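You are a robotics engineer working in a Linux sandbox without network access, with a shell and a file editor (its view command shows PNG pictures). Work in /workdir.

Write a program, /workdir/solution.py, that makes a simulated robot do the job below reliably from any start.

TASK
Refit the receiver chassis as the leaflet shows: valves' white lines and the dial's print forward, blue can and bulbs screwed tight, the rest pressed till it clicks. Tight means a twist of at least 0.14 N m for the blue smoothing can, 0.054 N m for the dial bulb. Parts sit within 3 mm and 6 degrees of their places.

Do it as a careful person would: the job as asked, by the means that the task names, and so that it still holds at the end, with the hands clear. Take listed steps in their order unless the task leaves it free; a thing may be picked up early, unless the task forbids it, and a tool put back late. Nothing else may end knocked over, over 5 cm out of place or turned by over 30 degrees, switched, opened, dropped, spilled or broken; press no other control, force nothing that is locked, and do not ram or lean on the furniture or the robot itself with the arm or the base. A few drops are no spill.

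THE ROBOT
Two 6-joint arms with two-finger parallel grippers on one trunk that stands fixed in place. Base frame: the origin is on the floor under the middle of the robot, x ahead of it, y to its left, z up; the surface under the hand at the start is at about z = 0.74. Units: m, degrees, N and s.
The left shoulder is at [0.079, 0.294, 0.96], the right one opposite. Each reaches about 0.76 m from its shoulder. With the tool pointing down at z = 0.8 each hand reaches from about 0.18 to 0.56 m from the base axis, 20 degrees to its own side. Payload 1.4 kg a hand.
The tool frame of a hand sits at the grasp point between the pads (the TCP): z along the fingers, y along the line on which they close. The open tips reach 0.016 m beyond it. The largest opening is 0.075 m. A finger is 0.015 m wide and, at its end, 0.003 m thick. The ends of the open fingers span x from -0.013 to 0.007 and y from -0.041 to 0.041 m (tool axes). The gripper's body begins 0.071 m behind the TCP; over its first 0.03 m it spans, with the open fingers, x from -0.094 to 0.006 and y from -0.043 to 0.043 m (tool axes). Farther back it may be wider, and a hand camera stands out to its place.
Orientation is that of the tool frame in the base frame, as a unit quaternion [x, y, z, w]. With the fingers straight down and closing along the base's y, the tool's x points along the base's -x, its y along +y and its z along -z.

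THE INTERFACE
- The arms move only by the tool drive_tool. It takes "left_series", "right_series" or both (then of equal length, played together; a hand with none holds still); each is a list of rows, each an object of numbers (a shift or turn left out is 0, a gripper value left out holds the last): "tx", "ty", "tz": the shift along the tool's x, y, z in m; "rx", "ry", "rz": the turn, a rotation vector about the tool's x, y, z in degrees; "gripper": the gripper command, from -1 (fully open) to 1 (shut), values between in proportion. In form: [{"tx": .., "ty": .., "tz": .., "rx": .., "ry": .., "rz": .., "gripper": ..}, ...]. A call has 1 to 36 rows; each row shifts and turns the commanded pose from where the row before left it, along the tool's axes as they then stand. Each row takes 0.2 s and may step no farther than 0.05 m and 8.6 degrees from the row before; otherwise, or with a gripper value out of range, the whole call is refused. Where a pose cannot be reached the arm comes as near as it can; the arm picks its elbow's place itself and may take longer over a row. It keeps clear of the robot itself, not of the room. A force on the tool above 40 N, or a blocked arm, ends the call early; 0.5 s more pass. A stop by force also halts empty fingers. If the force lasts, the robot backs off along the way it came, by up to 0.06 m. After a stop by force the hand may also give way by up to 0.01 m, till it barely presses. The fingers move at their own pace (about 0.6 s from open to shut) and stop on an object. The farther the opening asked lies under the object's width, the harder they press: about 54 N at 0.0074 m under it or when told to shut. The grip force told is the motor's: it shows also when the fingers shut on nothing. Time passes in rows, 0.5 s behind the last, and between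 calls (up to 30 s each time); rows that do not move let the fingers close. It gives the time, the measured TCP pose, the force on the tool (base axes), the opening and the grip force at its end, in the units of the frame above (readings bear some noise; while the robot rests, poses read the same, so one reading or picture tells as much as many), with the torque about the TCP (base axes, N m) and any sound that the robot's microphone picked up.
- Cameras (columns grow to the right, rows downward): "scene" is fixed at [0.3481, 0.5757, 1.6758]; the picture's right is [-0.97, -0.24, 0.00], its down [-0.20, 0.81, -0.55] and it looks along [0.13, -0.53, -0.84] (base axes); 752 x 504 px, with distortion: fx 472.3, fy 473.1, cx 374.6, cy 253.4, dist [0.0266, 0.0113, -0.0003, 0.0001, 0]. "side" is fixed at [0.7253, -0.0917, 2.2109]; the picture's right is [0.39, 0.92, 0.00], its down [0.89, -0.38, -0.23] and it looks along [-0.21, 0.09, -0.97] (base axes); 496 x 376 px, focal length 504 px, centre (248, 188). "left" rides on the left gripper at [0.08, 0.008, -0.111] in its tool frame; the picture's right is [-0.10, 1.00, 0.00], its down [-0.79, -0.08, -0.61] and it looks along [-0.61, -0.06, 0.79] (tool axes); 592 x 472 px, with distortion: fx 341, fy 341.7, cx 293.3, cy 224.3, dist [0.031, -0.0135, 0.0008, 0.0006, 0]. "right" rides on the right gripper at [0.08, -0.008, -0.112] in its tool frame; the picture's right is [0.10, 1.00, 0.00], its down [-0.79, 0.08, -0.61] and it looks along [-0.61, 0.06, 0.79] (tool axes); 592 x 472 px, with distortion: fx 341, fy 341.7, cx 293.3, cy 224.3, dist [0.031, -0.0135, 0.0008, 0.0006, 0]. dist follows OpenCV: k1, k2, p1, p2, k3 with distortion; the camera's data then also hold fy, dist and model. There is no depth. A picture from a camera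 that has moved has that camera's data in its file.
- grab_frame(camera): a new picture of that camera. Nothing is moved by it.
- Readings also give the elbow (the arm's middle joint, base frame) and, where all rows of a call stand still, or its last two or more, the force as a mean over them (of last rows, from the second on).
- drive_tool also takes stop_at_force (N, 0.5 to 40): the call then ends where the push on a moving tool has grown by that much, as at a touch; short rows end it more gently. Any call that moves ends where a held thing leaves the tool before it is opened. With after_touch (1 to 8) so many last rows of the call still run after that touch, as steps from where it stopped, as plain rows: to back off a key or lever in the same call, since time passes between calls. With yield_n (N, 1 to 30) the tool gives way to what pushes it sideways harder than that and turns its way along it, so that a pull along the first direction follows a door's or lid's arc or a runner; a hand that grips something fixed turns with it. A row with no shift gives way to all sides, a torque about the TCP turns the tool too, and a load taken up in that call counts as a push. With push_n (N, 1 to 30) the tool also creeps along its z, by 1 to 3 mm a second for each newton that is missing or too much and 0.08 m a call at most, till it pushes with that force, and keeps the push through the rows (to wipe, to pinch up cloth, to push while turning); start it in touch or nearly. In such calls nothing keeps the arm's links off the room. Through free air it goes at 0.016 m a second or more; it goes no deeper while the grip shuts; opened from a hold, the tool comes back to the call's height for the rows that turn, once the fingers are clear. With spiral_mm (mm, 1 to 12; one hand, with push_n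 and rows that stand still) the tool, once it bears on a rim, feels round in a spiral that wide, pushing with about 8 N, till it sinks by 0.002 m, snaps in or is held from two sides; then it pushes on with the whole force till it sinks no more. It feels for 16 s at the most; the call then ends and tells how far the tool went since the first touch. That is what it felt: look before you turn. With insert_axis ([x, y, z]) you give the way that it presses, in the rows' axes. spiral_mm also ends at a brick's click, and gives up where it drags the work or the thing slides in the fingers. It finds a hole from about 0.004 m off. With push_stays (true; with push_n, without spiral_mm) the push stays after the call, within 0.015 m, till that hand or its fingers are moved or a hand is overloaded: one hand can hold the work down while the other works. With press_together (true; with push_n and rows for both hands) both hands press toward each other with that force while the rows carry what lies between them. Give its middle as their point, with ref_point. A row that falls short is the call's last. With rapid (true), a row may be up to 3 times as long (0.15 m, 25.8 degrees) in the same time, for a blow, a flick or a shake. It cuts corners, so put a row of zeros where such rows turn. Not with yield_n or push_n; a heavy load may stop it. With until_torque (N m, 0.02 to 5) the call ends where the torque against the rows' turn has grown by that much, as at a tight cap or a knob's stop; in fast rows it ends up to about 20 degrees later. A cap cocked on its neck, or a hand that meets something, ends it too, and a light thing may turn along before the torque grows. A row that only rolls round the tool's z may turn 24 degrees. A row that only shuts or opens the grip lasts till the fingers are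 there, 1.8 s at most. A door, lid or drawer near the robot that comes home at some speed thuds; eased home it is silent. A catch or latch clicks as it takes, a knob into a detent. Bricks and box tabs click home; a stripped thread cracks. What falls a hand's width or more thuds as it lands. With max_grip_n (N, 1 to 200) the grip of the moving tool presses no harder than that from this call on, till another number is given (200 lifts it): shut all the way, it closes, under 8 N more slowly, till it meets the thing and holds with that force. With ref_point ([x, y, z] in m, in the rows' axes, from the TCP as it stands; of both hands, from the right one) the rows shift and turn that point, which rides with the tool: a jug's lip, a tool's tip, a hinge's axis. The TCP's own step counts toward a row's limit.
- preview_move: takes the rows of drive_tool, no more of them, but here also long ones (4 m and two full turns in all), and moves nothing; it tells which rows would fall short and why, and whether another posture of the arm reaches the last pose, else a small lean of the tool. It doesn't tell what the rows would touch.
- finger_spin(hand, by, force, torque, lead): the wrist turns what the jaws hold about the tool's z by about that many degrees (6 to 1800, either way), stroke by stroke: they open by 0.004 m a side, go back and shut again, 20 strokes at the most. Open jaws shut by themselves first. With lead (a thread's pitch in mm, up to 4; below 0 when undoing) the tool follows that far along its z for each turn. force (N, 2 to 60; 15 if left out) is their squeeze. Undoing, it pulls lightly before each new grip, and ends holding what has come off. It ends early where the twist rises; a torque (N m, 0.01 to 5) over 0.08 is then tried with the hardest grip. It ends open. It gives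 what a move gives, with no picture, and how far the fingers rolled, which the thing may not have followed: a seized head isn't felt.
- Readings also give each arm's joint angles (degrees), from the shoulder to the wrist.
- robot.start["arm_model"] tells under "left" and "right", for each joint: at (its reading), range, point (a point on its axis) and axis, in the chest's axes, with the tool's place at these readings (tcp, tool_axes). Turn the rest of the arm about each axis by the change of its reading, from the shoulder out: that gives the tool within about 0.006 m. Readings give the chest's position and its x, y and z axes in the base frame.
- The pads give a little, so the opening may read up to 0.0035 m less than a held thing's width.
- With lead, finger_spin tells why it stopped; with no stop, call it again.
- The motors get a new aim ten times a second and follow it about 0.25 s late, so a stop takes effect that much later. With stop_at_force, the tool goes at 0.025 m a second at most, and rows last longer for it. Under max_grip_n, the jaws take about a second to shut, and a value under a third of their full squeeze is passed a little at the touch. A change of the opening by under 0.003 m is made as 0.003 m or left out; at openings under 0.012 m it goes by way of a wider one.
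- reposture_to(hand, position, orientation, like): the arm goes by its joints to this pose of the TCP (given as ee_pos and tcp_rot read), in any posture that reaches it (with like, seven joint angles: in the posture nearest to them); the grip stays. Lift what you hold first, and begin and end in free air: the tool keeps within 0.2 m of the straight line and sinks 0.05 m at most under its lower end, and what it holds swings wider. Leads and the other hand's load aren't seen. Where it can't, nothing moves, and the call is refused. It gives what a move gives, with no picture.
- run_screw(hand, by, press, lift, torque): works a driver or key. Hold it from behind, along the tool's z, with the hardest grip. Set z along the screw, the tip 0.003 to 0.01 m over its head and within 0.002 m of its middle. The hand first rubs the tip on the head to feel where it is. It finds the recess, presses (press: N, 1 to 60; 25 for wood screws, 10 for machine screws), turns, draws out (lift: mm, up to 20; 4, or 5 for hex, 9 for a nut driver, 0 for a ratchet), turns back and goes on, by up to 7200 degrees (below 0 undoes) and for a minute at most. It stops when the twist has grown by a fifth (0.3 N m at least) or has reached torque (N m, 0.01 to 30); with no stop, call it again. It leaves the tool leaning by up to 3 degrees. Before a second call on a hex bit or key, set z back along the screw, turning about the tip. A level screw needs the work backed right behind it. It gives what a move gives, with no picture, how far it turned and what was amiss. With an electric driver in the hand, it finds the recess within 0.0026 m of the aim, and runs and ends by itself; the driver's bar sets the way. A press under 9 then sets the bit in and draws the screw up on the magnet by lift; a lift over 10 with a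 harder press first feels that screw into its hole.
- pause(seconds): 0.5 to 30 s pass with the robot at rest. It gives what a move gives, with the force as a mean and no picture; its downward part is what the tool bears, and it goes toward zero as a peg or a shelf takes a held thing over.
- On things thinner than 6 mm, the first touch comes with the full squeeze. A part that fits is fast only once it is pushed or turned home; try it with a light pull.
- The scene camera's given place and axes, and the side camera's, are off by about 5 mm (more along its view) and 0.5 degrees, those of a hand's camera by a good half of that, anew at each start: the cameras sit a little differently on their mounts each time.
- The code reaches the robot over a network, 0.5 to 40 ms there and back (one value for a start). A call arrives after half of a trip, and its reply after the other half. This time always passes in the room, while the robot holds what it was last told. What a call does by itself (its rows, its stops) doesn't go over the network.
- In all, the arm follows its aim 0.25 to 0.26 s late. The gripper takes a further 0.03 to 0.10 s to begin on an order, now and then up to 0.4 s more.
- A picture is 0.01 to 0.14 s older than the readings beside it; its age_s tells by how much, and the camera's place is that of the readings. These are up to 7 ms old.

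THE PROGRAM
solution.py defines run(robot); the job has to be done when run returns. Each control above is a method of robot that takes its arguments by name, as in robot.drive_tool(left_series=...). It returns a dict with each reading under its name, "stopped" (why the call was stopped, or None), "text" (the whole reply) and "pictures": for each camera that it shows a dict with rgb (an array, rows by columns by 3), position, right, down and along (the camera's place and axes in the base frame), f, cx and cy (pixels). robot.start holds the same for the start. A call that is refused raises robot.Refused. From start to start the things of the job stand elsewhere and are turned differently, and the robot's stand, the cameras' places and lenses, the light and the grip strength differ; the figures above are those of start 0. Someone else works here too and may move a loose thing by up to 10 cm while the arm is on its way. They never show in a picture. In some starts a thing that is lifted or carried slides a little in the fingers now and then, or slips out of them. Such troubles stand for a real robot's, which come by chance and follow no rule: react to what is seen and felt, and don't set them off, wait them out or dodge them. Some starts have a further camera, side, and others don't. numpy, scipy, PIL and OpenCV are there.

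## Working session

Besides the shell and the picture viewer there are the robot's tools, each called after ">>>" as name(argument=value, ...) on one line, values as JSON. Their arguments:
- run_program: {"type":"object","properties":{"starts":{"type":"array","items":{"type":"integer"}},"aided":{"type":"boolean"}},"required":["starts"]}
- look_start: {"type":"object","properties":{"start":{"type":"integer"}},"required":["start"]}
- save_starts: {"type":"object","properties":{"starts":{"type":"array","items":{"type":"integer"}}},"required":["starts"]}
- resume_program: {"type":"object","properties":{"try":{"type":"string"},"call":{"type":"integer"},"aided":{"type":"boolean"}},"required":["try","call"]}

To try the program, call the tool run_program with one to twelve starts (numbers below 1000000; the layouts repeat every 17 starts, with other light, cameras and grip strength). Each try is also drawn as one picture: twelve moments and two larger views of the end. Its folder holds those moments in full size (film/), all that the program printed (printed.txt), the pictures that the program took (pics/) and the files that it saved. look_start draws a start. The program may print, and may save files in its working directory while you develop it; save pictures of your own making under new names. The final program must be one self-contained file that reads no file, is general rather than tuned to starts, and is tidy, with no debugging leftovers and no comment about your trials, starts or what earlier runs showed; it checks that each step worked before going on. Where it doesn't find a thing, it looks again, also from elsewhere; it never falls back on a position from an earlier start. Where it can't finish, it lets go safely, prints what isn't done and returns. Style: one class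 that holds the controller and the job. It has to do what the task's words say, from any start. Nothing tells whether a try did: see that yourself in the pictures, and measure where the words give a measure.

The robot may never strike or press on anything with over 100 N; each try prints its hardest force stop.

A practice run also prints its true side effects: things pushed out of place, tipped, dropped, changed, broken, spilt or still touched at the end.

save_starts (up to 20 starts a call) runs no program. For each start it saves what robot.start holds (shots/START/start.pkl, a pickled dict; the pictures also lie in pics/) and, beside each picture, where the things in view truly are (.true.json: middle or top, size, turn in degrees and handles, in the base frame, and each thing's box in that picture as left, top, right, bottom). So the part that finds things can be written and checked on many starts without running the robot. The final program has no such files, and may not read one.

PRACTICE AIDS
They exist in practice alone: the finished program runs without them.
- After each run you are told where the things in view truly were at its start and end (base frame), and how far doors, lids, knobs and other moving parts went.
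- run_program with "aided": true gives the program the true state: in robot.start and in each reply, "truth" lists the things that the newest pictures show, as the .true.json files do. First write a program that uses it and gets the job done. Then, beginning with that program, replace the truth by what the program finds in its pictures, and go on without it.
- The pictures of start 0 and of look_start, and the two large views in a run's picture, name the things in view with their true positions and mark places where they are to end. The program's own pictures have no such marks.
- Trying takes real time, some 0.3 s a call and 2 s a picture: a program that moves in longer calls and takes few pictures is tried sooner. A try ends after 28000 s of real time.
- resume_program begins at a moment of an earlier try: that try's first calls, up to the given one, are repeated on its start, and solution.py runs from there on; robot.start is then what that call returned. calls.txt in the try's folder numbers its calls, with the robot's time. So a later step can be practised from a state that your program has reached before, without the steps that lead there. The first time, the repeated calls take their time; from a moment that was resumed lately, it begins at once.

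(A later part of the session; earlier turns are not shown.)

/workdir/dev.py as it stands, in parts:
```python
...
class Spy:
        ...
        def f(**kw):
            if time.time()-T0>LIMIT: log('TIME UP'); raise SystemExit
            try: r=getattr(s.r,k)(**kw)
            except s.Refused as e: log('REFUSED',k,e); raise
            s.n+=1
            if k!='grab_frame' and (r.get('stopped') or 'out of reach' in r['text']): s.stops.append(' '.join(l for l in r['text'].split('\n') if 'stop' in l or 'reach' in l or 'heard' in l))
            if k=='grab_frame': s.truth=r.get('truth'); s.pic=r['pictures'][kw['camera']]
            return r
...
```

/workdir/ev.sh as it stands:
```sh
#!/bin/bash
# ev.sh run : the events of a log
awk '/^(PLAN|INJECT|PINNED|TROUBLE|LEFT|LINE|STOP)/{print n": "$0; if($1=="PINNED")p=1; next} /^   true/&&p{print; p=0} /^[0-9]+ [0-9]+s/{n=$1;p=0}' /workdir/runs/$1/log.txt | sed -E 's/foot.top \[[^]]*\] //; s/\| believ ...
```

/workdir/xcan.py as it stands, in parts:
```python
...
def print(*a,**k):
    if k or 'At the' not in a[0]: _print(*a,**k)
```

```bash
cd /workdir && cat dev.py x1.py xfull.py xcan.py x2.py; cat ev2.sh
```

```text
# development harness: logging, overlays, checkpoints.  exec'd after the sources.
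import os,pickle,time,traceback,re
np.set_printoptions(precision=2,suppress=True,linewidth=200)
U6=np.repeat([MM,DEG],3)
def fm(x,n=1): return '['+' '.join(f'{v:.{n}f}' for v in np.ravel(x))+']'
def log(*a):
    with open('log.txt','a') as f: print(*a,file=f)
def diff(A,B): return fm(np.r_[(A[:3,3]-B[:3,3])*1000,rotvec(A[:3,:3]@B[:3,:3].T)/DEG])
STD=('stops so far','hardest press of base, trunk or arm so far','stopped','text','time','pictures','truth','chest position','chest axes','taken')
class Spy:
    def __init__(s,r): s.r=r; s.start=r.start; s.Refused=r.Refused; s.n=0; s.truth=r.start.get('truth'); s.pic=None; s.stops=[]
    def __getattr__(s,k):
        def f(**kw):
            if time.time()-T0>LIMIT: log('TIME UP'); raise SystemExit
            try: r=getattr(s.r,k)(**kw)
            except s.Refused as e: log('REFUSED',k,e); raise
            s.n+=1
            if k!='grab_frame' and (r.get('stopped') or 'out of reach' in r['text']): s.stops.append(' '.join(l for l in r['text'].split('\n') if 'stop' in l or 'reach' in l or 'heard' in l))
            if k=='grab_frame': s.truth=r.get('truth'); s.pic=r['pictures'][kw['camera']]
            return r
        return f
def overlay(t,v,names=None,sc=1.5):
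    im=cv2.resize((255*(np.clip(v.image[:,:,::-1],0,255)/255)**.75).astype(np.uint8),None,fx=sc,fy=sc,interpolation=cv2.INTER_CUBIC)
    ed=t.edges_of(v,names or [n for n,x in t.nodes.items() if len(x.shape)],spacing=4)
    if ed:
        off,sure=match_edges(v,ed,ed.pixels,3)
        for p,o,s in zip(ed.pixels,off,sure):
            cv2.circle(im,tuple(np.round(((p+.5)*sc-.5)*16).astype(int)),12,(0,255,0) if s>0 and abs(o)<1 else (255,0,255),-1,cv2.LINE_AA,4)
    return im[::-1,::-1].copy() if v.camera.startswith(HANDS) else im
class Dev(ChassisRefit):
    def __init__(s,robot,run=None,n=0):
        os.makedirs('my',exist_ok=True); s.lastview=None
        if run: s.robot=Spy(robot); s.resume(run,n)
        else: super().__init__(Spy(robot))
    def state(s):
        d={k:v for k,v in vars(s).items() if k not in('robot','lastview')}
        d['nodes']={n:Data(**{**vars(x),'shape':shape_key(x.shape)}) for n,x in s.nodes.items()}
        return d
    def restore(s,f):
        d=pickle.load(open(f,'rb')); d=d.get('state',d)
        for x in d['nodes'].values(): x.shape=all_shapes()[x.shape] if isinstance(x.shape,str) else x.shape
        vars(s).update(d)
    def mark(s,tag):
        s.flush(); pickle.dump(s.state(),open(f'my/ck{s.robot.n}.pkl','wb')); log(f'=== {tag} (call {s.robot.n})')
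    def resume(s,run,n):
        s.restore(f'/workdir/runs/{run}/my/ck{n}.pkl'); s.robot.n=n
    def flush(s):
        if s.lastview is not None:
            n,v=s.lastview; s.lastview=None
            if OVERLAYS: cv2.imwrite(f'my/o{n:03d}.jpg',overlay(s,v),[1,88])
    def drive(s,h,aims,gap=None,**o):
        s.flush(); a=s.arms[h]; n0=len(s.robot.stops)
        try: return super().drive(h,aims,gap,**o)
        finally:
          for t in s.robot.stops[n0:]: log('STOP',t)
          s.logdrive(h,aims)
    def logdrive(s,h,aims):
        r=s.reply; a=s.arms[h]
        ex={k:v for k,v in r.items() if k not in STD and not k.startswith(('left_','right_')) and 'allow a turn' not in k and 'stopped' not in k}
        log(f"{s.robot.n} {r['time']:.0f}s",h[0],len(aims),fm(a.read[:3,3]*1000),'err','z%.1f'%(a.read[2,3]*1000),diff(a.read,aims[-1]),'F',fm(r[h+'_contact_force'],0),fm(r[h+'_ft_torque'],2),'gap',round(a.gap*1000,1),r[h+'_gripper_force'],r['stopped'] or '',ex or '')
        with open('my/calls.pkl','ab') as f: pickle.dump(dict(n=s.robot.n,h=h,aim=aims[-1],read=a.read,joints=a.joints,F=r[h+'_contact_force'],M=r[h+'_ft_torque'],text=r['text']),f)
        return r
    def picture(s,c):
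        s.flush(); v=super().picture(c); s.lastview=(s.robot.n,v)
        p=dict(s.robot.pic); p['rgb']=cv2.imencode('.png',p['rgb'])[1]
        pickle.dump(dict(state=s.state(),pic=p,cam=c,truth=s.robot.truth),open(f'my/p{s.robot.n:03d}.pkl','wb'))
        return v
    def fit(s,v,names,*a,**k):
        f=super().fit(v,names,*a,**k)
        if s.astray&set(names) and len(names)==1: return f
        if 'finger' not in names[0] or not f or f.score<.5: log(f'   fit p{s.robot.n}',names[0] if len(names)<3 else 'many',f and f'{f.score:.2f} n={f.count:.0f}',' '.join(f'{n}:{e:.2f}' for n,e in f.each.items() if e<.35) if f and len(names)>2 else '')
        return f
    def true(s,name):
        k=name.replace('first ','').replace('second ','').replace('blue can','blue'); X=s.pose(name)
        ts=[t for t in s.robot.truth or [] if k in t['name']]
        if not ts: return log('   true',name,'unseen')
        t=min(ts,key=lambda t:length(t['centre'][:2]-X[:2,3])); h=SIZE[k]
        log('   true',name,fm(np.array(t['centre'])*1000,0),'foot/top',t['foot_top_z'],'yaw',t['yaw']+90,'tilt',t['tilt'],'| believed',fm(carry(X,(0,0,h*MM/2))*1000),f'yaw {yaw_of(X):.1f} tilt {tilt_of(X):.1f}',{k:v for k,v in t.items() if k not in('name','centre','size','yaw','tilt','foot_top_z','box')} or '')
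    def from_truth(s,i):
        import json,glob
        T={}
        for f in glob.glob(f'/workdir/shots/{i%17}/pics/*.true.json'):
            for t in json.load(open(f))['things']: T[(t['name'],tuple(t['centre']))]=t
        X=lambda t:level(t['centre'][:2]+[t['foot_top_z'][0]],t['yaw']+90); W={}
        get=lambda k:sorted([t for t in T.values() if k in t['name']],key=lambda t:-t['centre'][1])
        for n in PARTS: W[n]=X(get(n.replace('first ','').replace('second ','').replace('blue can','blue'))[-1 if 'second' in n else 0])
        S=(1,1,0,0,0,.5)
        s.add('chassis',None,X(get('chassis')[0])@level((.011,0,0)),CHASSIS,S)
        s.add('valve tray',None,level(np.r_[(W['red valve'][:2,3]+W['grey valve'][:2,3])/2,.74],yaw_of(W['tuning drum'])),FIXTURES['valve tray'].shape,S)
        s.add('can tray',None,level(np.r_[(W['blue can'][:2,3]+W['voltage plug'][:2,3])/2,.74],yaw_of(W['blue can'])),FIXTURES['can tray'].shape,S)
        s.add('dial stand',None,shifted(W['dial glass'],-.006*UP),STAND,S)
        for n,p in PARTS.items():
            par=None if 'screen' in n else 'dial stand' if 'dial' in n else 'valve tray' if p.hand=='left' else 'can tray'
            s.add(n,par,inv(s.pose(par))@W[n],p.shape,(.6,.6,0,0,0,0))
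SIZE={'gold valve':82,'red valve':82,'screen':62,'coil can':66,'black valve':86,'glass valve':92,'grey valve':74,'blue':70,'tuning drum':24,'voltage plug':25,'bulb':31,'dial glass':56}
OVERLAYS=True; T0=time.time(); LIMIT=2400
def all_shapes():
    d={k:v for k,v in globals().items() if k.isupper() and isinstance(v,list) and v and isinstance(v[0],Data)}
    d.update({n:p.shape for n,p in {**FIXTURES,**PARTS}.items()}); d['TRAY']=d['can tray'][:1]; d.update({f'f{k}':v for k,v in FINGERS.items()}); return d
def shape_key(sh):
    for k,v in all_shapes().items():
        if v is sh: return k
    return sh
def seat_err(s,n,yaw=0): log('SEAT',n,fm(np.r_[s.off_seat(n),as_six(inv(s.seat(n,yaw))@s.pose(n))[3:]/DEG]))
def wrapm(name):
    def deco(f):
        g=getattr(Dev,name); setattr(Dev,name,lambda s,*a,**k:f(s,lambda:g(s,*a,**k),*a,**k))
    return deco
@wrapm('look')
def _(s,call,h,patient=True):
    v=call()
    if not patient: log('IMPATIENT'); return v
    n=s.arms['left'].holds or s.arms['right'].holds; c=getattr(s,'cur',None)
    if n: log(f'      p{s.robot.n}{h[0]} off',fm(s.off_seat(n)[:2]),'h %.1f tilt %.1f'%(s.height_of(n),tilt_of(s.pose(n))),'ch %.2f held %.2f'%(v.seen.get('chassis',0),v.seen.get(n,0)))
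    elif c: log(f'      p{s.robot.n}{h[0]} {c} %.2f'%v.seen.get(c,0),'in hand',fm(carry(inv(s.pose(h+' hand'))@s.pose(c),UP*PARTS[c].grip*MM)*1000))
    if n: s.true(n)
    return v
for _n in ('plan_fitting','plan_changing','plan_turning'):
    @wrapm(_n)
    def _(s,call,n,_n=_n):
        g=s.g=call(); log('PLAN',n,_n[5:],*descr(g)); return g
def descr(g):
    if not hasattr(g,'hold'): return ['none']
    H=g.hold; lean=np.arctan2(-H[2,0],-H[2,2])/DEG
    return [g.hand,'lean %.0f turn %.0f'%(lean,wrap(heading_of(H[:,1])-90)),'yaw',g.yaw,'skew',g.skew,'sweep',getattr(g,'sweep',0),'ease %.2f'%getattr(g,'ease',g.worth)]+([fm(g.goal[:3,3]*1000,0),'tilt %.0f to %.0f'%(tilt_of(g.goal),heading_of(g.goal[:,2]))] if hasattr(g,'goal') else [])
def gs(g): return '%.2f %s t%.0f/%.0f'%(g.worth,fm(g.middle*1000,0),tilt_of(g.pose),heading_of(g.pose[:,2]))
_pd=pinned_down
def pinned_down(v,sh,m):
    g=_pd(v,sh,m); log('PINNED',fm(m*1000,0),gs(g)); return g
@wrapm('seek')
def _(s,call,v,n,places,*a):
    r=call(); log('SEEK',n,v.camera,r,fm(s.pose(n)[:2,3]*1000,0),'%.1f'%yaw_of(s.pose(n))); return r
@wrapm('read_line')
def _(s,call,v,n):
    r=call(); log('LINE',n,n not in s.unread,'%.1f'%yaw_of(s.pose(n)),[t['yaw']+90 for t in s.robot.truth or [] if t['name']==n]); return r
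for _n in ('enter','press','screw','hunt','set_down'):
    @wrapm(_n)
    def _(s,call,n,*a,_n=_n,**k):
        s.cur=n; s.mark(_n+' '+n); return call()
@wrapm('leave')
def _(s,call,n,g):
    try: return call()
    finally: log('LEFT',n,s.sounds); seat_err(s,n,g.yaw); s.true(n)
@wrapm('hunt')
def _(s,call,n):
    call(); s.true(n)

@wrapm('draw_back')
def _(s,call):
    log('TROUBLE',traceback.format_exc().strip().split('\n')[-1]); s.mark('draw_back'); return call()
@wrapm('fetch')
def _(s,call,n):
    s.cur=n; s.mark('fetch '+n); return call()
def run(robot):
    s=Dev(robot)
    try: s.run(); s.picture('scene')
    except Exception: log(traceback.format_exc()); print(traceback.format_exc()[-400:])
    s.flush()

import random
CANS=['first coil can','second coil can','blue can']; DROP=CANS*3; HOME={}
@wrapm('enter')
def _(s,call,n,g):
    if n not in DROP: return call()
    DROP.remove(n); h=g.hand; u=random.choice([0,0,.15,.3]); p=HOME[n]*(1-u)+u*s.seat(n)[:3,3]; p[2]=.746+random.uniform(.085,.115)
    s.travel(h,s.carrying(n,frame(s.seat(n,g.yaw)[:3,:3],p))); log('INJECT',n,fm(s.pose(n)[:3,3]*1000,0))
    s.set_gap(h,PARTS[n].opening); s.set_gap(h,0); log('NOT DROPPED')
@wrapm('draw_back')
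def _(s,call):
    log('TROUBLE',traceback.format_exc().strip().split('\n')[-1]); s.mark('draw_back'); return call()
@wrapm('fetch')
def _(s,call,n):
    HOME.setdefault(n,s.pose(n)[:3,3]); s.cur=n; s.mark('fetch '+n); return call()
def run(robot):
    s=Dev(robot); random.seed(int(robot.start['left_ee_pos'][0]*1e4))
    try:
        for n in CANS:
            if not (s.see_through(n) or n not in DROP and n in s.astray and s.see_through(n)):
                print('FAILED',n)
                for h,a in s.arms.items():
                    if a.holds: s.set_down(a.holds,h,s.grasp.rack,s.grasp.origin)
    except Exception: log(traceback.format_exc()); print(traceback.format_exc()[-400:])
    s.flush()
_print=print
def print(*a,**k):
    if k or 'At the' not in a[0]: _print(*a,**k)
def run(robot):
    s=Dev(robot,'030_start14',113)
    try:
        s.draw_back(); s.survey(); print(s.see_through('first coil can'))
    except Exception: log(traceback.format_exc()); print(traceback.format_exc()[-600:])
    s.flush()
#!/bin/bash
./ev.sh $1 200 | sed -E 's/(first|second) coil can/C/g; s/blue can/B/g; s/<run_path>\. //; s/ yaw -?[0-9.]+//g; s/PINNED \[[^]]*\]/PIN/; s/^[0-9]+: (PLAN|PIN)/\1/; s/PLAN . //; s/right //; s/ lies where.*/ CANNOT/; s/^ +//' | grep -v "is not in the fingers" | cut -c1-100 | tr '\n' ';' | sed -E 's/;([0-9]+: INJECT)/\n\1/g'; echo
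```

```bash
cd /workdir && grep -n -B9 "TROUBLE.*not where" runs/039_start56/log.txt | cut -c1-170 | head -90; ./ev2.sh 039_start56 | cut -c1-900
```

```text
433-TROUBLE <run_path>.Trouble: the second coil can lies where the fingers cannot take it
434-=== draw_back (call 125)
435-=== fetch blue can (call 127)
436-PLAN blue can fitting right lean 10 turn 0 yaw 22.5 skew 0 sweep 0 ease 1.00
437-128 461s r 16 [525.4 -334.3 851.9] err z851.9 [1.2 0.2 0.6 -0.1 -0.0 0.0] F [0 0 1] [-0.02 0.01 -0.01] gap 45.5 0.0  
438-   fit p129 many 0.44 n=969 blue can:0.10 first bulb:0.05 voltage plug:0.02 first coil can:0.01
439-   fit p129 many 0.44 n=970 blue can:0.10 first bulb:0.04 voltage plug:0.02 first coil can:0.01
440-   fit p129 first coil can 0.02 n=91 
441-      p129r blue can 0.10 in hand [5.3 -0.7 49.5]
442:TROUBLE <run_path>.Trouble: the blue can is not where it was
--
476-   fit p145 first coil can 0.02 n=69 
477-      p145r blue can 0.00 in hand [44137.1 1056.0 498900.0]
478-PINNED [503 -324 776] 0.65 [508 -324 768] t90/153
479-   true blue can [514 -323 770] foot/top [0.748, 0.792] yaw 152.0 tilt 90 | believed [507.7 -323.7 768.2] yaw -27.3 tilt 90.7 
480-PLAN blue can fitting right lean -60 turn -180 yaw 97.5 skew 0 sweep 0 ease 0.89
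481-146 519s r 13 [492.8 -311.7 854.6] err z854.6 [-0.2 -0.0 -1.2 0.1 0.2 -0.1] F [1 0 0] [-0.01 0.00 -0.03] gap 45.5 0.1  
482-   fit p147 many 0.49 n=940 chassis:0.33 second bulb:0.12 voltage plug:0.03 first coil can:0.00
483-   fit p147 first coil can 0.01 n=101 
484-      p147r blue can 0.54 in hand [32.8 -0.4 73.6]
485:TROUBLE <run_path>.Trouble: the first coil can is not where it was
--
577-   fit p193 many 0.40 n=487 blue can:0.20
578-   fit p193 blue can 0.27 n=149 
579-      p193r blue can 0.20 in hand [-4.4 2.4 12.2]
580-194 655s r 7 [678.9 -298.2 772.7] err z772.7 [0.8 -1.5 1.4 -0.0 -0.0 -0.2] F [-8 -1 1] [0.00 -0.02 0.00] gap 45.9 0.1  
581-   fit p195 right first finger 0.35 n=208 
582-   fit p195 many 0.42 n=496 blue can:0.20
583-   fit p195 many 0.41 n=499 blue can:0.19
584-   fit p195 blue can 0.26 n=150 
585-      p195r blue can 0.19 in hand [-4.9 0.6 12.7]
586:TROUBLE <run_path>.Trouble: the blue can is not where it was
--
634-   fit p215 many 0.42 n=484 blue can:0.23
635-   fit p215 blue can 0.25 n=153 
636-      p215r blue can 0.23 in hand [-2.8 3.4 12.4]
637-216 728s r 7 [678.8 -297.4 773.3] err z773.3 [1.2 1.4 0.9 0.1 -0.2 -0.1] F [2 0 0] [0.01 0.00 -0.02] gap 45.9 0.0  
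638-   fit p217 right first finger 0.34 n=209 
639-   fit p217 many 0.41 n=485 blue can:0.20
640-   fit p217 many 0.42 n=487 blue can:0.20
641-   fit p217 blue can 0.25 n=153 
642-      p217r blue can 0.20 in hand [-3.2 1.2 11.6]
643:TROUBLE <run_path>.Trouble: the blue can is not where it was
14: LINE gold valve True -40.2 [-39.0];14: LINE grey valve True 5.8 [6.0];14: LINE glass valve False -4.2 [-19.0];14: LINE red valve True 21.8 [21.0];14: LINE black valve False -4.2 [36.0];fitting lean 45 turn 15 ease 1.00
28: INJECT C [583 -231 835];PIN 0.51 [550 -185 758] t90/178;T [556 -185 758] tilt 87 ;fitting left lean 20 turn 165 ease -0.56;43: TROUBLE C CANNOT;fitting left lean 20 turn 165 ease -0.56;48: TROUBLE C CANNOT;fitting left lean 20 turn 165 ease -0.55;48: TROUBLE C CANNOT;fitting left lean 20 turn 165 ease -0.55;48: TROUBLE C CANNOT;fitting lean 30 turn 8 ease 1.00
68: INJECT C [578 -297 851];PIN 0.69 [576 -297 779] t0/0;T [583 -298 779] tilt 0 ;fitting lean 30 turn 0 ease 1.00
91: INJECT C [580 -229 834];PIN 0.59 [552 -221 758] t90/180;T [559 -220 757] tilt 90 ;fitting left lean -50 turn -158 ease -0.51;110: TROUBLE C CANNOT;fitting left lean -50 turn -158 ease -0.51;115: TROUBLE C CANNOT;fitting left lean -50 turn -158 ease -0.51;115: TROUBLE C CANNOT;fitting left lean -50 turn -158 ease -0.51;115: TROUBLE C CANNOT;fitting lean 10 turn 0 ease 1.00;128: TROUBLE B is not where it was;PIN 0.65 [508 -324 768] t90/153;T [514 -323 770] tilt 90 ;fitting lean -60 turn -180 ease 0.89;146: TROUBLE C is not where it was;fitting lean -50 turn -172 ease 0.89
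166: INJECT B [514 -331 844];PIN 0.32 [666 -282 757] t90/-58;T [673 -281 756] tilt 90 ;fitting lean 90 turn 52 ease -0.20;changing lean -110 turn -165 ease 0.34 [345 -26 756] tilt 90 to -136;194: TROUBLE B is not where it was;PIN 0.31 [666 -282 758] t90/-57;T [673 -281 756] tilt 90 ;fitting lean 90 turn 38 ease -0.14;changing lean -110 turn -165 ease 0.39 [345 -26 756] tilt 90 to -136;216: TROUBLE B is not where it was;PIN 0.32 [665 -282 757] t90/-57;T [673 -281 756] tilt 90 ;fitting lean 90 turn 38 ease -0.14;changing lean -110 turn -165 ease 0.42 [345 -26 756] tilt 90 to -136;PIN 0.66 [319 -50 757] t87/-136;T [326 -49 756] tilt 90 ;fitting lean -40 turn -172 ease 0.90;270: STOP stops so far: 1 stopped in row 29 (hand): the arm was blocked (forearm on something outsid;273: TROUBLE arm was stopped on its way
282: INJECT B [529 -279 854];PIN 0.71 [459 -330 770] t86/-135;PIN 0.02 [803 603 756] t90/-160;PIN 0.69 [460 -330 769] t90/-133;PIN -0.20 [673 569 838] t68/-126;PIN 0.06 [552 119 756] t84/-172;PIN 0.06 [752 -124 795] t85/-60;PIN 0.06 [778 -247 814] t0/0;PIN -0.21 [452 293 743] t90/24;380: TROUBLE B is nowhere to be seen;PIN 0.66 [460 -330 770] t90/-135;PIN -0.04 [726 104 766] t93/-40;PIN 0.60 [461 -330 769] t90/-133;T [467 -329 770] tilt 90 ;fitting lean -70 turn -172 ease 0.69;471: LEFT B ;turning lean 10 turn 105 skew 0 sweep 172.5 ease 0.73;525: LEFT B ;
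```

```bash
cd /workdir && ls runs/039_start56/my | head -60 | tr '\n' ' '; ls runs/039_start56; cat t5.py t21.py t25.py; sed -n 95,150p runs/039_start56/log.txt | cut -c1-200
```

```text
calls.pkl ck103.pkl ck111.pkl ck117.pkl ck121.pkl ck125.pkl ck127.pkl ck129.pkl ck137.pkl ck147.pkl ck155.pkl ck168.pkl ck176.pkl ck19.pkl ck195.pkl ck203.pkl ck217.pkl ck225.pkl ck244.pkl ck254.pkl ck273.pkl ck284.pkl ck291.pkl ck30.pkl ck36.pkl ck381.pkl ck388.pkl ck44.pkl ck458.pkl ck472.pkl ck50.pkl ck54.pkl ck58.pkl ck60.pkl ck70.pkl ck75.pkl ck93.pkl o003.jpg o004.jpg o006.jpg o008.jpg o010.jpg o013.jpg o015.jpg o017.jpg o019.jpg o022.jpg o024.jpg o027.jpg o035.jpg o036.jpg o038.jpg o040.jpg o042.jpg o044.jpg o049.jpg o050.jpg o053.jpg o054.jpg o057.jpg calls.txt
film
film.png
log.txt
my
pics
printed.txt
solution.py
exec(open('core.py').read()); exec(open('dev.py').read()); exec(open('x1.py').read())
import sys
def load(run,n):
    d=pickle.load(open(f'runs/{run}/my/p{n:03d}.pkl','rb'))
    s=Dev.__new__(Dev); s.restore(f'runs/{run}/my/p{n:03d}.pkl'); s.robot=Data(n=n,truth=d['truth']); s.lastview=None
    p=dict(d['pic']); p['rgb']=cv2.imdecode(p['rgb'],1); v=make_view(p,d['cam']); v.pic=p
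    return s,v
if __name__=='__main__':
  for n in (13,15,17,19,21,25,28):
    s,v=load('007_start2',n); a=s.arms['left']
    goal=s.pose('chassis')@level(np.r_[PARTS['gold valve'].seat[:2],60]*MM,0)@inv(s.nodes['gold valve'].local)
    print(n,fm(a.read[:3,3]*1000),fm(a.joints),fm(solve_arm(a,a.read)[0]),'goal',fm(solve_arm(a,s.aim_for('left',goal))[0]),v.pic.get('age_s'))
from t5 import *
log=lambda *a:0
def seen(run,n):
    s,v=load(run,n); s.picture=lambda c:v; s.robot.pause=None
    return s,s.look(v.camera.split()[0],False)
if __name__=='__main__':
 for run in sys.argv[2:]:
  for r in pickle.load(open(f'runs/{run}/drops.pkl','rb')):
    name=r['name']; k=int(sys.argv[1]); s,v=seen(run,r['pics'][k]); c=np.array(r['truth']['centre'])
    if 'valve' in name: s.unread.add(name)
    shape=s.shape_of(name); s.add(name,None,NOWHERE,shape); field=np.r_[r['last'] if k==0 else c[:2]+[.03,-.03],.755]; t=time.time()
    fs=s.sightings(v,name,[resting(shape,field,*p) for p in POSTURES],(35,35,15,5,5,5))
    print(r['pics'][k],name,r['truth']['tilt'],'d%.0f %.0fs'%(length(c[:2]-field[:2])*1000,time.time()-t),*['| %s t%.0f/%.0f %.2f/%.0f'%(fm((carry(f.pose,middle_of(shape))-c)*1000,0),tilt_of(f.pose),heading_of(f.pose[:,2]),f.score,f.count) for f in fs[:3]],flush=True)
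from t5 import *
log=lambda *a:0
C={15:[('gold valve',.515,.166,.785,36,-95),('gold valve',.447,.178,.755,93,-6),('red valve',.548,.17,.786,39,-88),('second screen',.522,-.018,.813,0,0),('first coil can',.666,-.112,.861,0,0),('black valve',.512,.221,.771,92,180),('grey valve',.607,.034,.797,94,11),('blue can',.606,-.276,.77,90,33),('voltage plug',.528,-.222,.766,0,0),('first bulb',.499,-.237,.761,83,60),('second bulb',.394,-.294,.747,83,-4)],
16:[('gold valve',.645,.213,.755,93,108),('red valve',.528,.235,.77,93,37),('first screen',.444,.661,.76,90,-14),('second screen',.631,.33,.76,90,-63),('first coil can',.527,-.199,.771,90,88),('second coil can',.584,-.293,.765,108,-11),('black valve',.599,.23,.764,108,-20),('glass valve',.599,.28,.765,112,-13),('grey valve',.528,.076,.797,90,-85),('blue can',.512,-.284,.77,91,1),('voltage plug',.393,-.122,.751,90,46),('second bulb',.453,-.228,.76,81,85)],14:[('first coil can',.577,-.237,.765,109,-1)]}
if __name__=='__main__':
 for i in map(int,sys.argv[1:]):
  st=pickle.load(open(f'/workdir/shots/{i}/start.pkl','rb'))
  s=Dev(Data(start=st,Refused=Exception)); s.from_truth(i); s.unread=set()
  for n in PARTS:
    for c in [c for c in C[i] if c[0]==n]:
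        sh=PARTS[n].shape; X=tipped(sh,c[1:4],*c[4:]); s.add(n,None,X,sh); out=[n,fm(np.array(c[1:4])*1000,0),'t%d/%d'%c[4:]]; t=time.time()
        if 'valve' in n: s.unread.add(n); s.nodes[n].local=X@level((0,0,0),40)
        try:
            for _ in range(5):
                if tilt_of(s.pose(n))<25: s.unread.discard(n)
                if n not in s.unread:
                    g=s.plan_fitting(n)
                    if g.ease>.1: out+=['| FIT',g.hand[0],descr(g)[1][5:8],'%.2f'%g.ease]; break
                g=s.plan_changing(n); out+=['|',g.hand[0],descr(g)[1][5:9],'%.2f'%g.ease,*descr(g)[-2:]]; s.nodes[n].local=g.goal
        except Trouble as e: out+=['| NO']
        print(*out,'%.0fs'%(time.time()-t),flush=True)
    s.add(n,'chassis',inv(s.pose('chassis'))@s.seat(n),PARTS[n].shape)
   fit p4 dial stand 0.11 n=69 
SEEK dial stand scene camera True [606 -389] -69.2
5 20s r 18 [466.9 -59.8 920.8] err z920.8 [-0.5 -0.7 0.3 -0.0 0.3 0.0] F [-1 -0 0] [0.00 0.02 0.01] gap 74.9 0.1  
   fit p6 many 0.64 n=1312 grey valve:0.33
7 25s r 14 [435.7 -265.8 916.2] err z916.2 [0.5 -0.4 0.4 0.1 -0.0 0.1] F [1 -1 0] [0.01 0.00 -0.03] gap 74.9 0.1  
   fit p8 many 0.66 n=1392 
9 30s r 15 [530.1 -315.9 916.5] err z916.5 [0.1 -0.0 -1.0 0.0 0.0 -0.0] F [-2 -0 -1] [-0.01 -0.04 0.04] gap 74.9 0.1  
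   fit p10 many 0.63 n=687 
11 34s r 16 [268.3 -311.2 983.0] err z983.0 [0.8 -0.2 0.2 -0.1 -0.0 -0.2] F [-0 -0 0] [-0.04 -0.01 0.00] gap 74.9 0.1  
12 38s l 19 [482.6 25.8 894.7] err z894.7 [0.4 -0.7 1.0 -0.1 -0.1 0.1] F [1 -1 -1] [0.00 0.04 -0.02] gap 74.9 0.0  
   fit p13 many 0.68 n=1292 
14 43s l 14 [454.1 255.8 889.4] err z889.4 [0.2 -0.4 0.4 0.1 -0.1 -0.1] F [0 0 0] [-0.02 -0.03 0.01] gap 74.9 0.1  
   fit p15 many 0.68 n=1457 
LINE gold valve True -40.2 [-39.0]
LINE grey valve True 5.8 [6.0]
LINE glass valve False -4.2 [-19.0]
LINE red valve True 21.8 [21.0]
LINE black valve False -4.2 [36.0]
16 47s l 11 [425.7 368.2 891.9] err z891.9 [-0.6 0.5 0.3 0.2 0.1 0.1] F [1 -0 -0] [-0.03 -0.03 0.03] gap 74.9 0.1  
   fit p17 many 0.68 n=1179 
18 50s l 11 [554.7 401.8 893.0] err z893.0 [-0.5 0.3 -0.9 -0.2 0.1 -0.1] F [-0 0 0] [-0.01 -0.03 0.05] gap 74.9 0.1  
   fit p19 many 0.72 n=319 black valve:0.07
=== fetch first coil can (call 19)
PLAN first coil can fitting right lean 45 turn 15 yaw 22.5 skew 0 sweep 0 ease 1.00
20 56s l 17 [270.1 310.5 985.1] err z985.1 [0.3 0.5 0.1 -0.0 -0.1 0.1] F [0 0 -0] [0.02 -0.04 0.02] gap 74.9 0.1  
21 60s r 18 [587.6 -232.6 856.9] err z856.9 [-0.1 -1.1 -1.2 0.0 0.1 -0.1] F [-1 -0 -0] [-0.04 -0.02 -0.03] gap 46.9 0.1  
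   fit p22 many 0.57 n=706 
      p22r first coil can 0.55 in hand [31.6 1.4 38.8]
23 63s r 11 [587.3 -230.7 807.2] err z807.2 [0.1 -0.5 -0.8 -0.1 0.2 -0.2] F [-1 -1 1] [0.02 -0.03 0.01] gap 46.9 0.2  
   fit p24 many 0.50 n=722 
      p24r first coil can 0.51 in hand [-3.1 0.8 4.0]
25 66s r 1 [586.6 -231.2 806.9] err z806.9 [-0.7 -0.9 -1.4 -0.3 0.4 0.1] F [1 -0 -1] [-0.02 -0.02 0.02] gap 32.7 55.1  
26 68s r 12 [584.9 -231.3 834.1] err z834.1 [-1.9 -0.6 -2.4 0.0 0.5 -0.1] F [1 0 -0] [0.01 -0.02 -0.03] gap 33.0 54.6  
   fit p27 many 0.57 n=697 
   fit p27 first coil can 0.55 n=168 
   fit p27 first coil can 0.56 n=167 
   fit p27 first coil can 0.56 n=166 
      p27r off [-7.7 -290.3] h 33.2 tilt 0.7 ch 0.42 held 0.55
   true first coil can [588 -232 806] foot/top [0.772, 0.839] yaw -6.0 tilt 1 | believed [579.6 -232.2 806.2] yaw -4.6 tilt 0.7 
28 73s r 12 [588.2 -232.8 894.7] err z894.7 [-0.3 -0.6 -1.4 -0.2 0.6 -0.0] F [1 -0 1] [-0.04 0.03 0.00] gap 32.7 54.5  
INJECT first coil can [583 -231 835]
29 74s r 1 [588.4 -233.3 893.7] err z893.7 [-0.3 -1.0 -2.7 -0.2 0.3 -0.0] F [0 -0 -0] [-0.03 0.01 -0.01] gap 47.9 0.1  
30 75s r 1 [588.8 -233.0 895.0] err z895.0 [-0.1 -0.7 -1.7 -0.1 0.2 0.0] F [1 1 -0] [0.00 0.03 0.02] gap 0.0 38.8  
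TROUBLE <run_path>.Trouble: the first coil can is not in the fingers
=== draw_back (call 30)
33 79s r 9 [588.6 -232.9 912.0] err z912.0 [-0.1 -0.2 0.6 -0.1 -0.0 -0.1] F [2 -1 1] [-0.01 0.05 -0.03] gap 0.0 38.6  
34 83s r 18 [269.8 -310.6 983.5] err z983.5 [-0.5 0.1 0.6 -0.0 0.0 0.0] F [-0 -0 -1] [-0.02 0.00 -0.02] gap 0.0 38.8  
   fit p36 bench 0.78 n=58 
   fit p36 bench 0.78 n=30 
   fit p36 chassis 0.67 n=590 
   fit p36 leaflet 0.60 n=100 
   fit p36 many 0.67 n=502 
   fit p36 first screen 0.69 n=96 
   fit p36 second screen 0.71 n=106 
   fit p36 many 0.67 n=170 
   fit p36 dial stand 0.47 n=113 
```

```bash
cd /workdir && python -c "
import cv2,numpy as np
r='runs/039_start56/my/'
ims=[cv2.imread(r+f'o{n:03d}.jpg') for n in (44,111,35)]
ims=[cv2.resize(i,(740,590)) for i in ims]
import glob
x=sorted(glob.glob('runs/036_start37/my/o*.jpg')); print(x[-14:])
ims.append(cv2.resize(cv2.imread([f for f in x if int(f[-7:-4])<=155][-1]),(740,590)))
cv2.imwrite('v/a.png',np.vstack([np.hstack(ims[:2]),np.hstack(ims[2:])]))"
```

```text
['runs/036_start37/my/o135.jpg', 'runs/036_start37/my/o137.jpg', 'runs/036_start37/my/o140.jpg', 'runs/036_start37/my/o146.jpg', 'runs/036_start37/my/o147.jpg', 'runs/036_start37/my/o149.jpg', 'runs/036_start37/my/o151.jpg', 'runs/036_start37/my/o153.jpg', 'runs/036_start37/my/o155.jpg', 'runs/036_start37/my/o159.jpg', 'runs/036_start37/my/o160.jpg', 'runs/036_start37/my/o163.jpg', 'runs/036_start37/my/o164.jpg', 'runs/036_start37/my/o167.jpg']
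```

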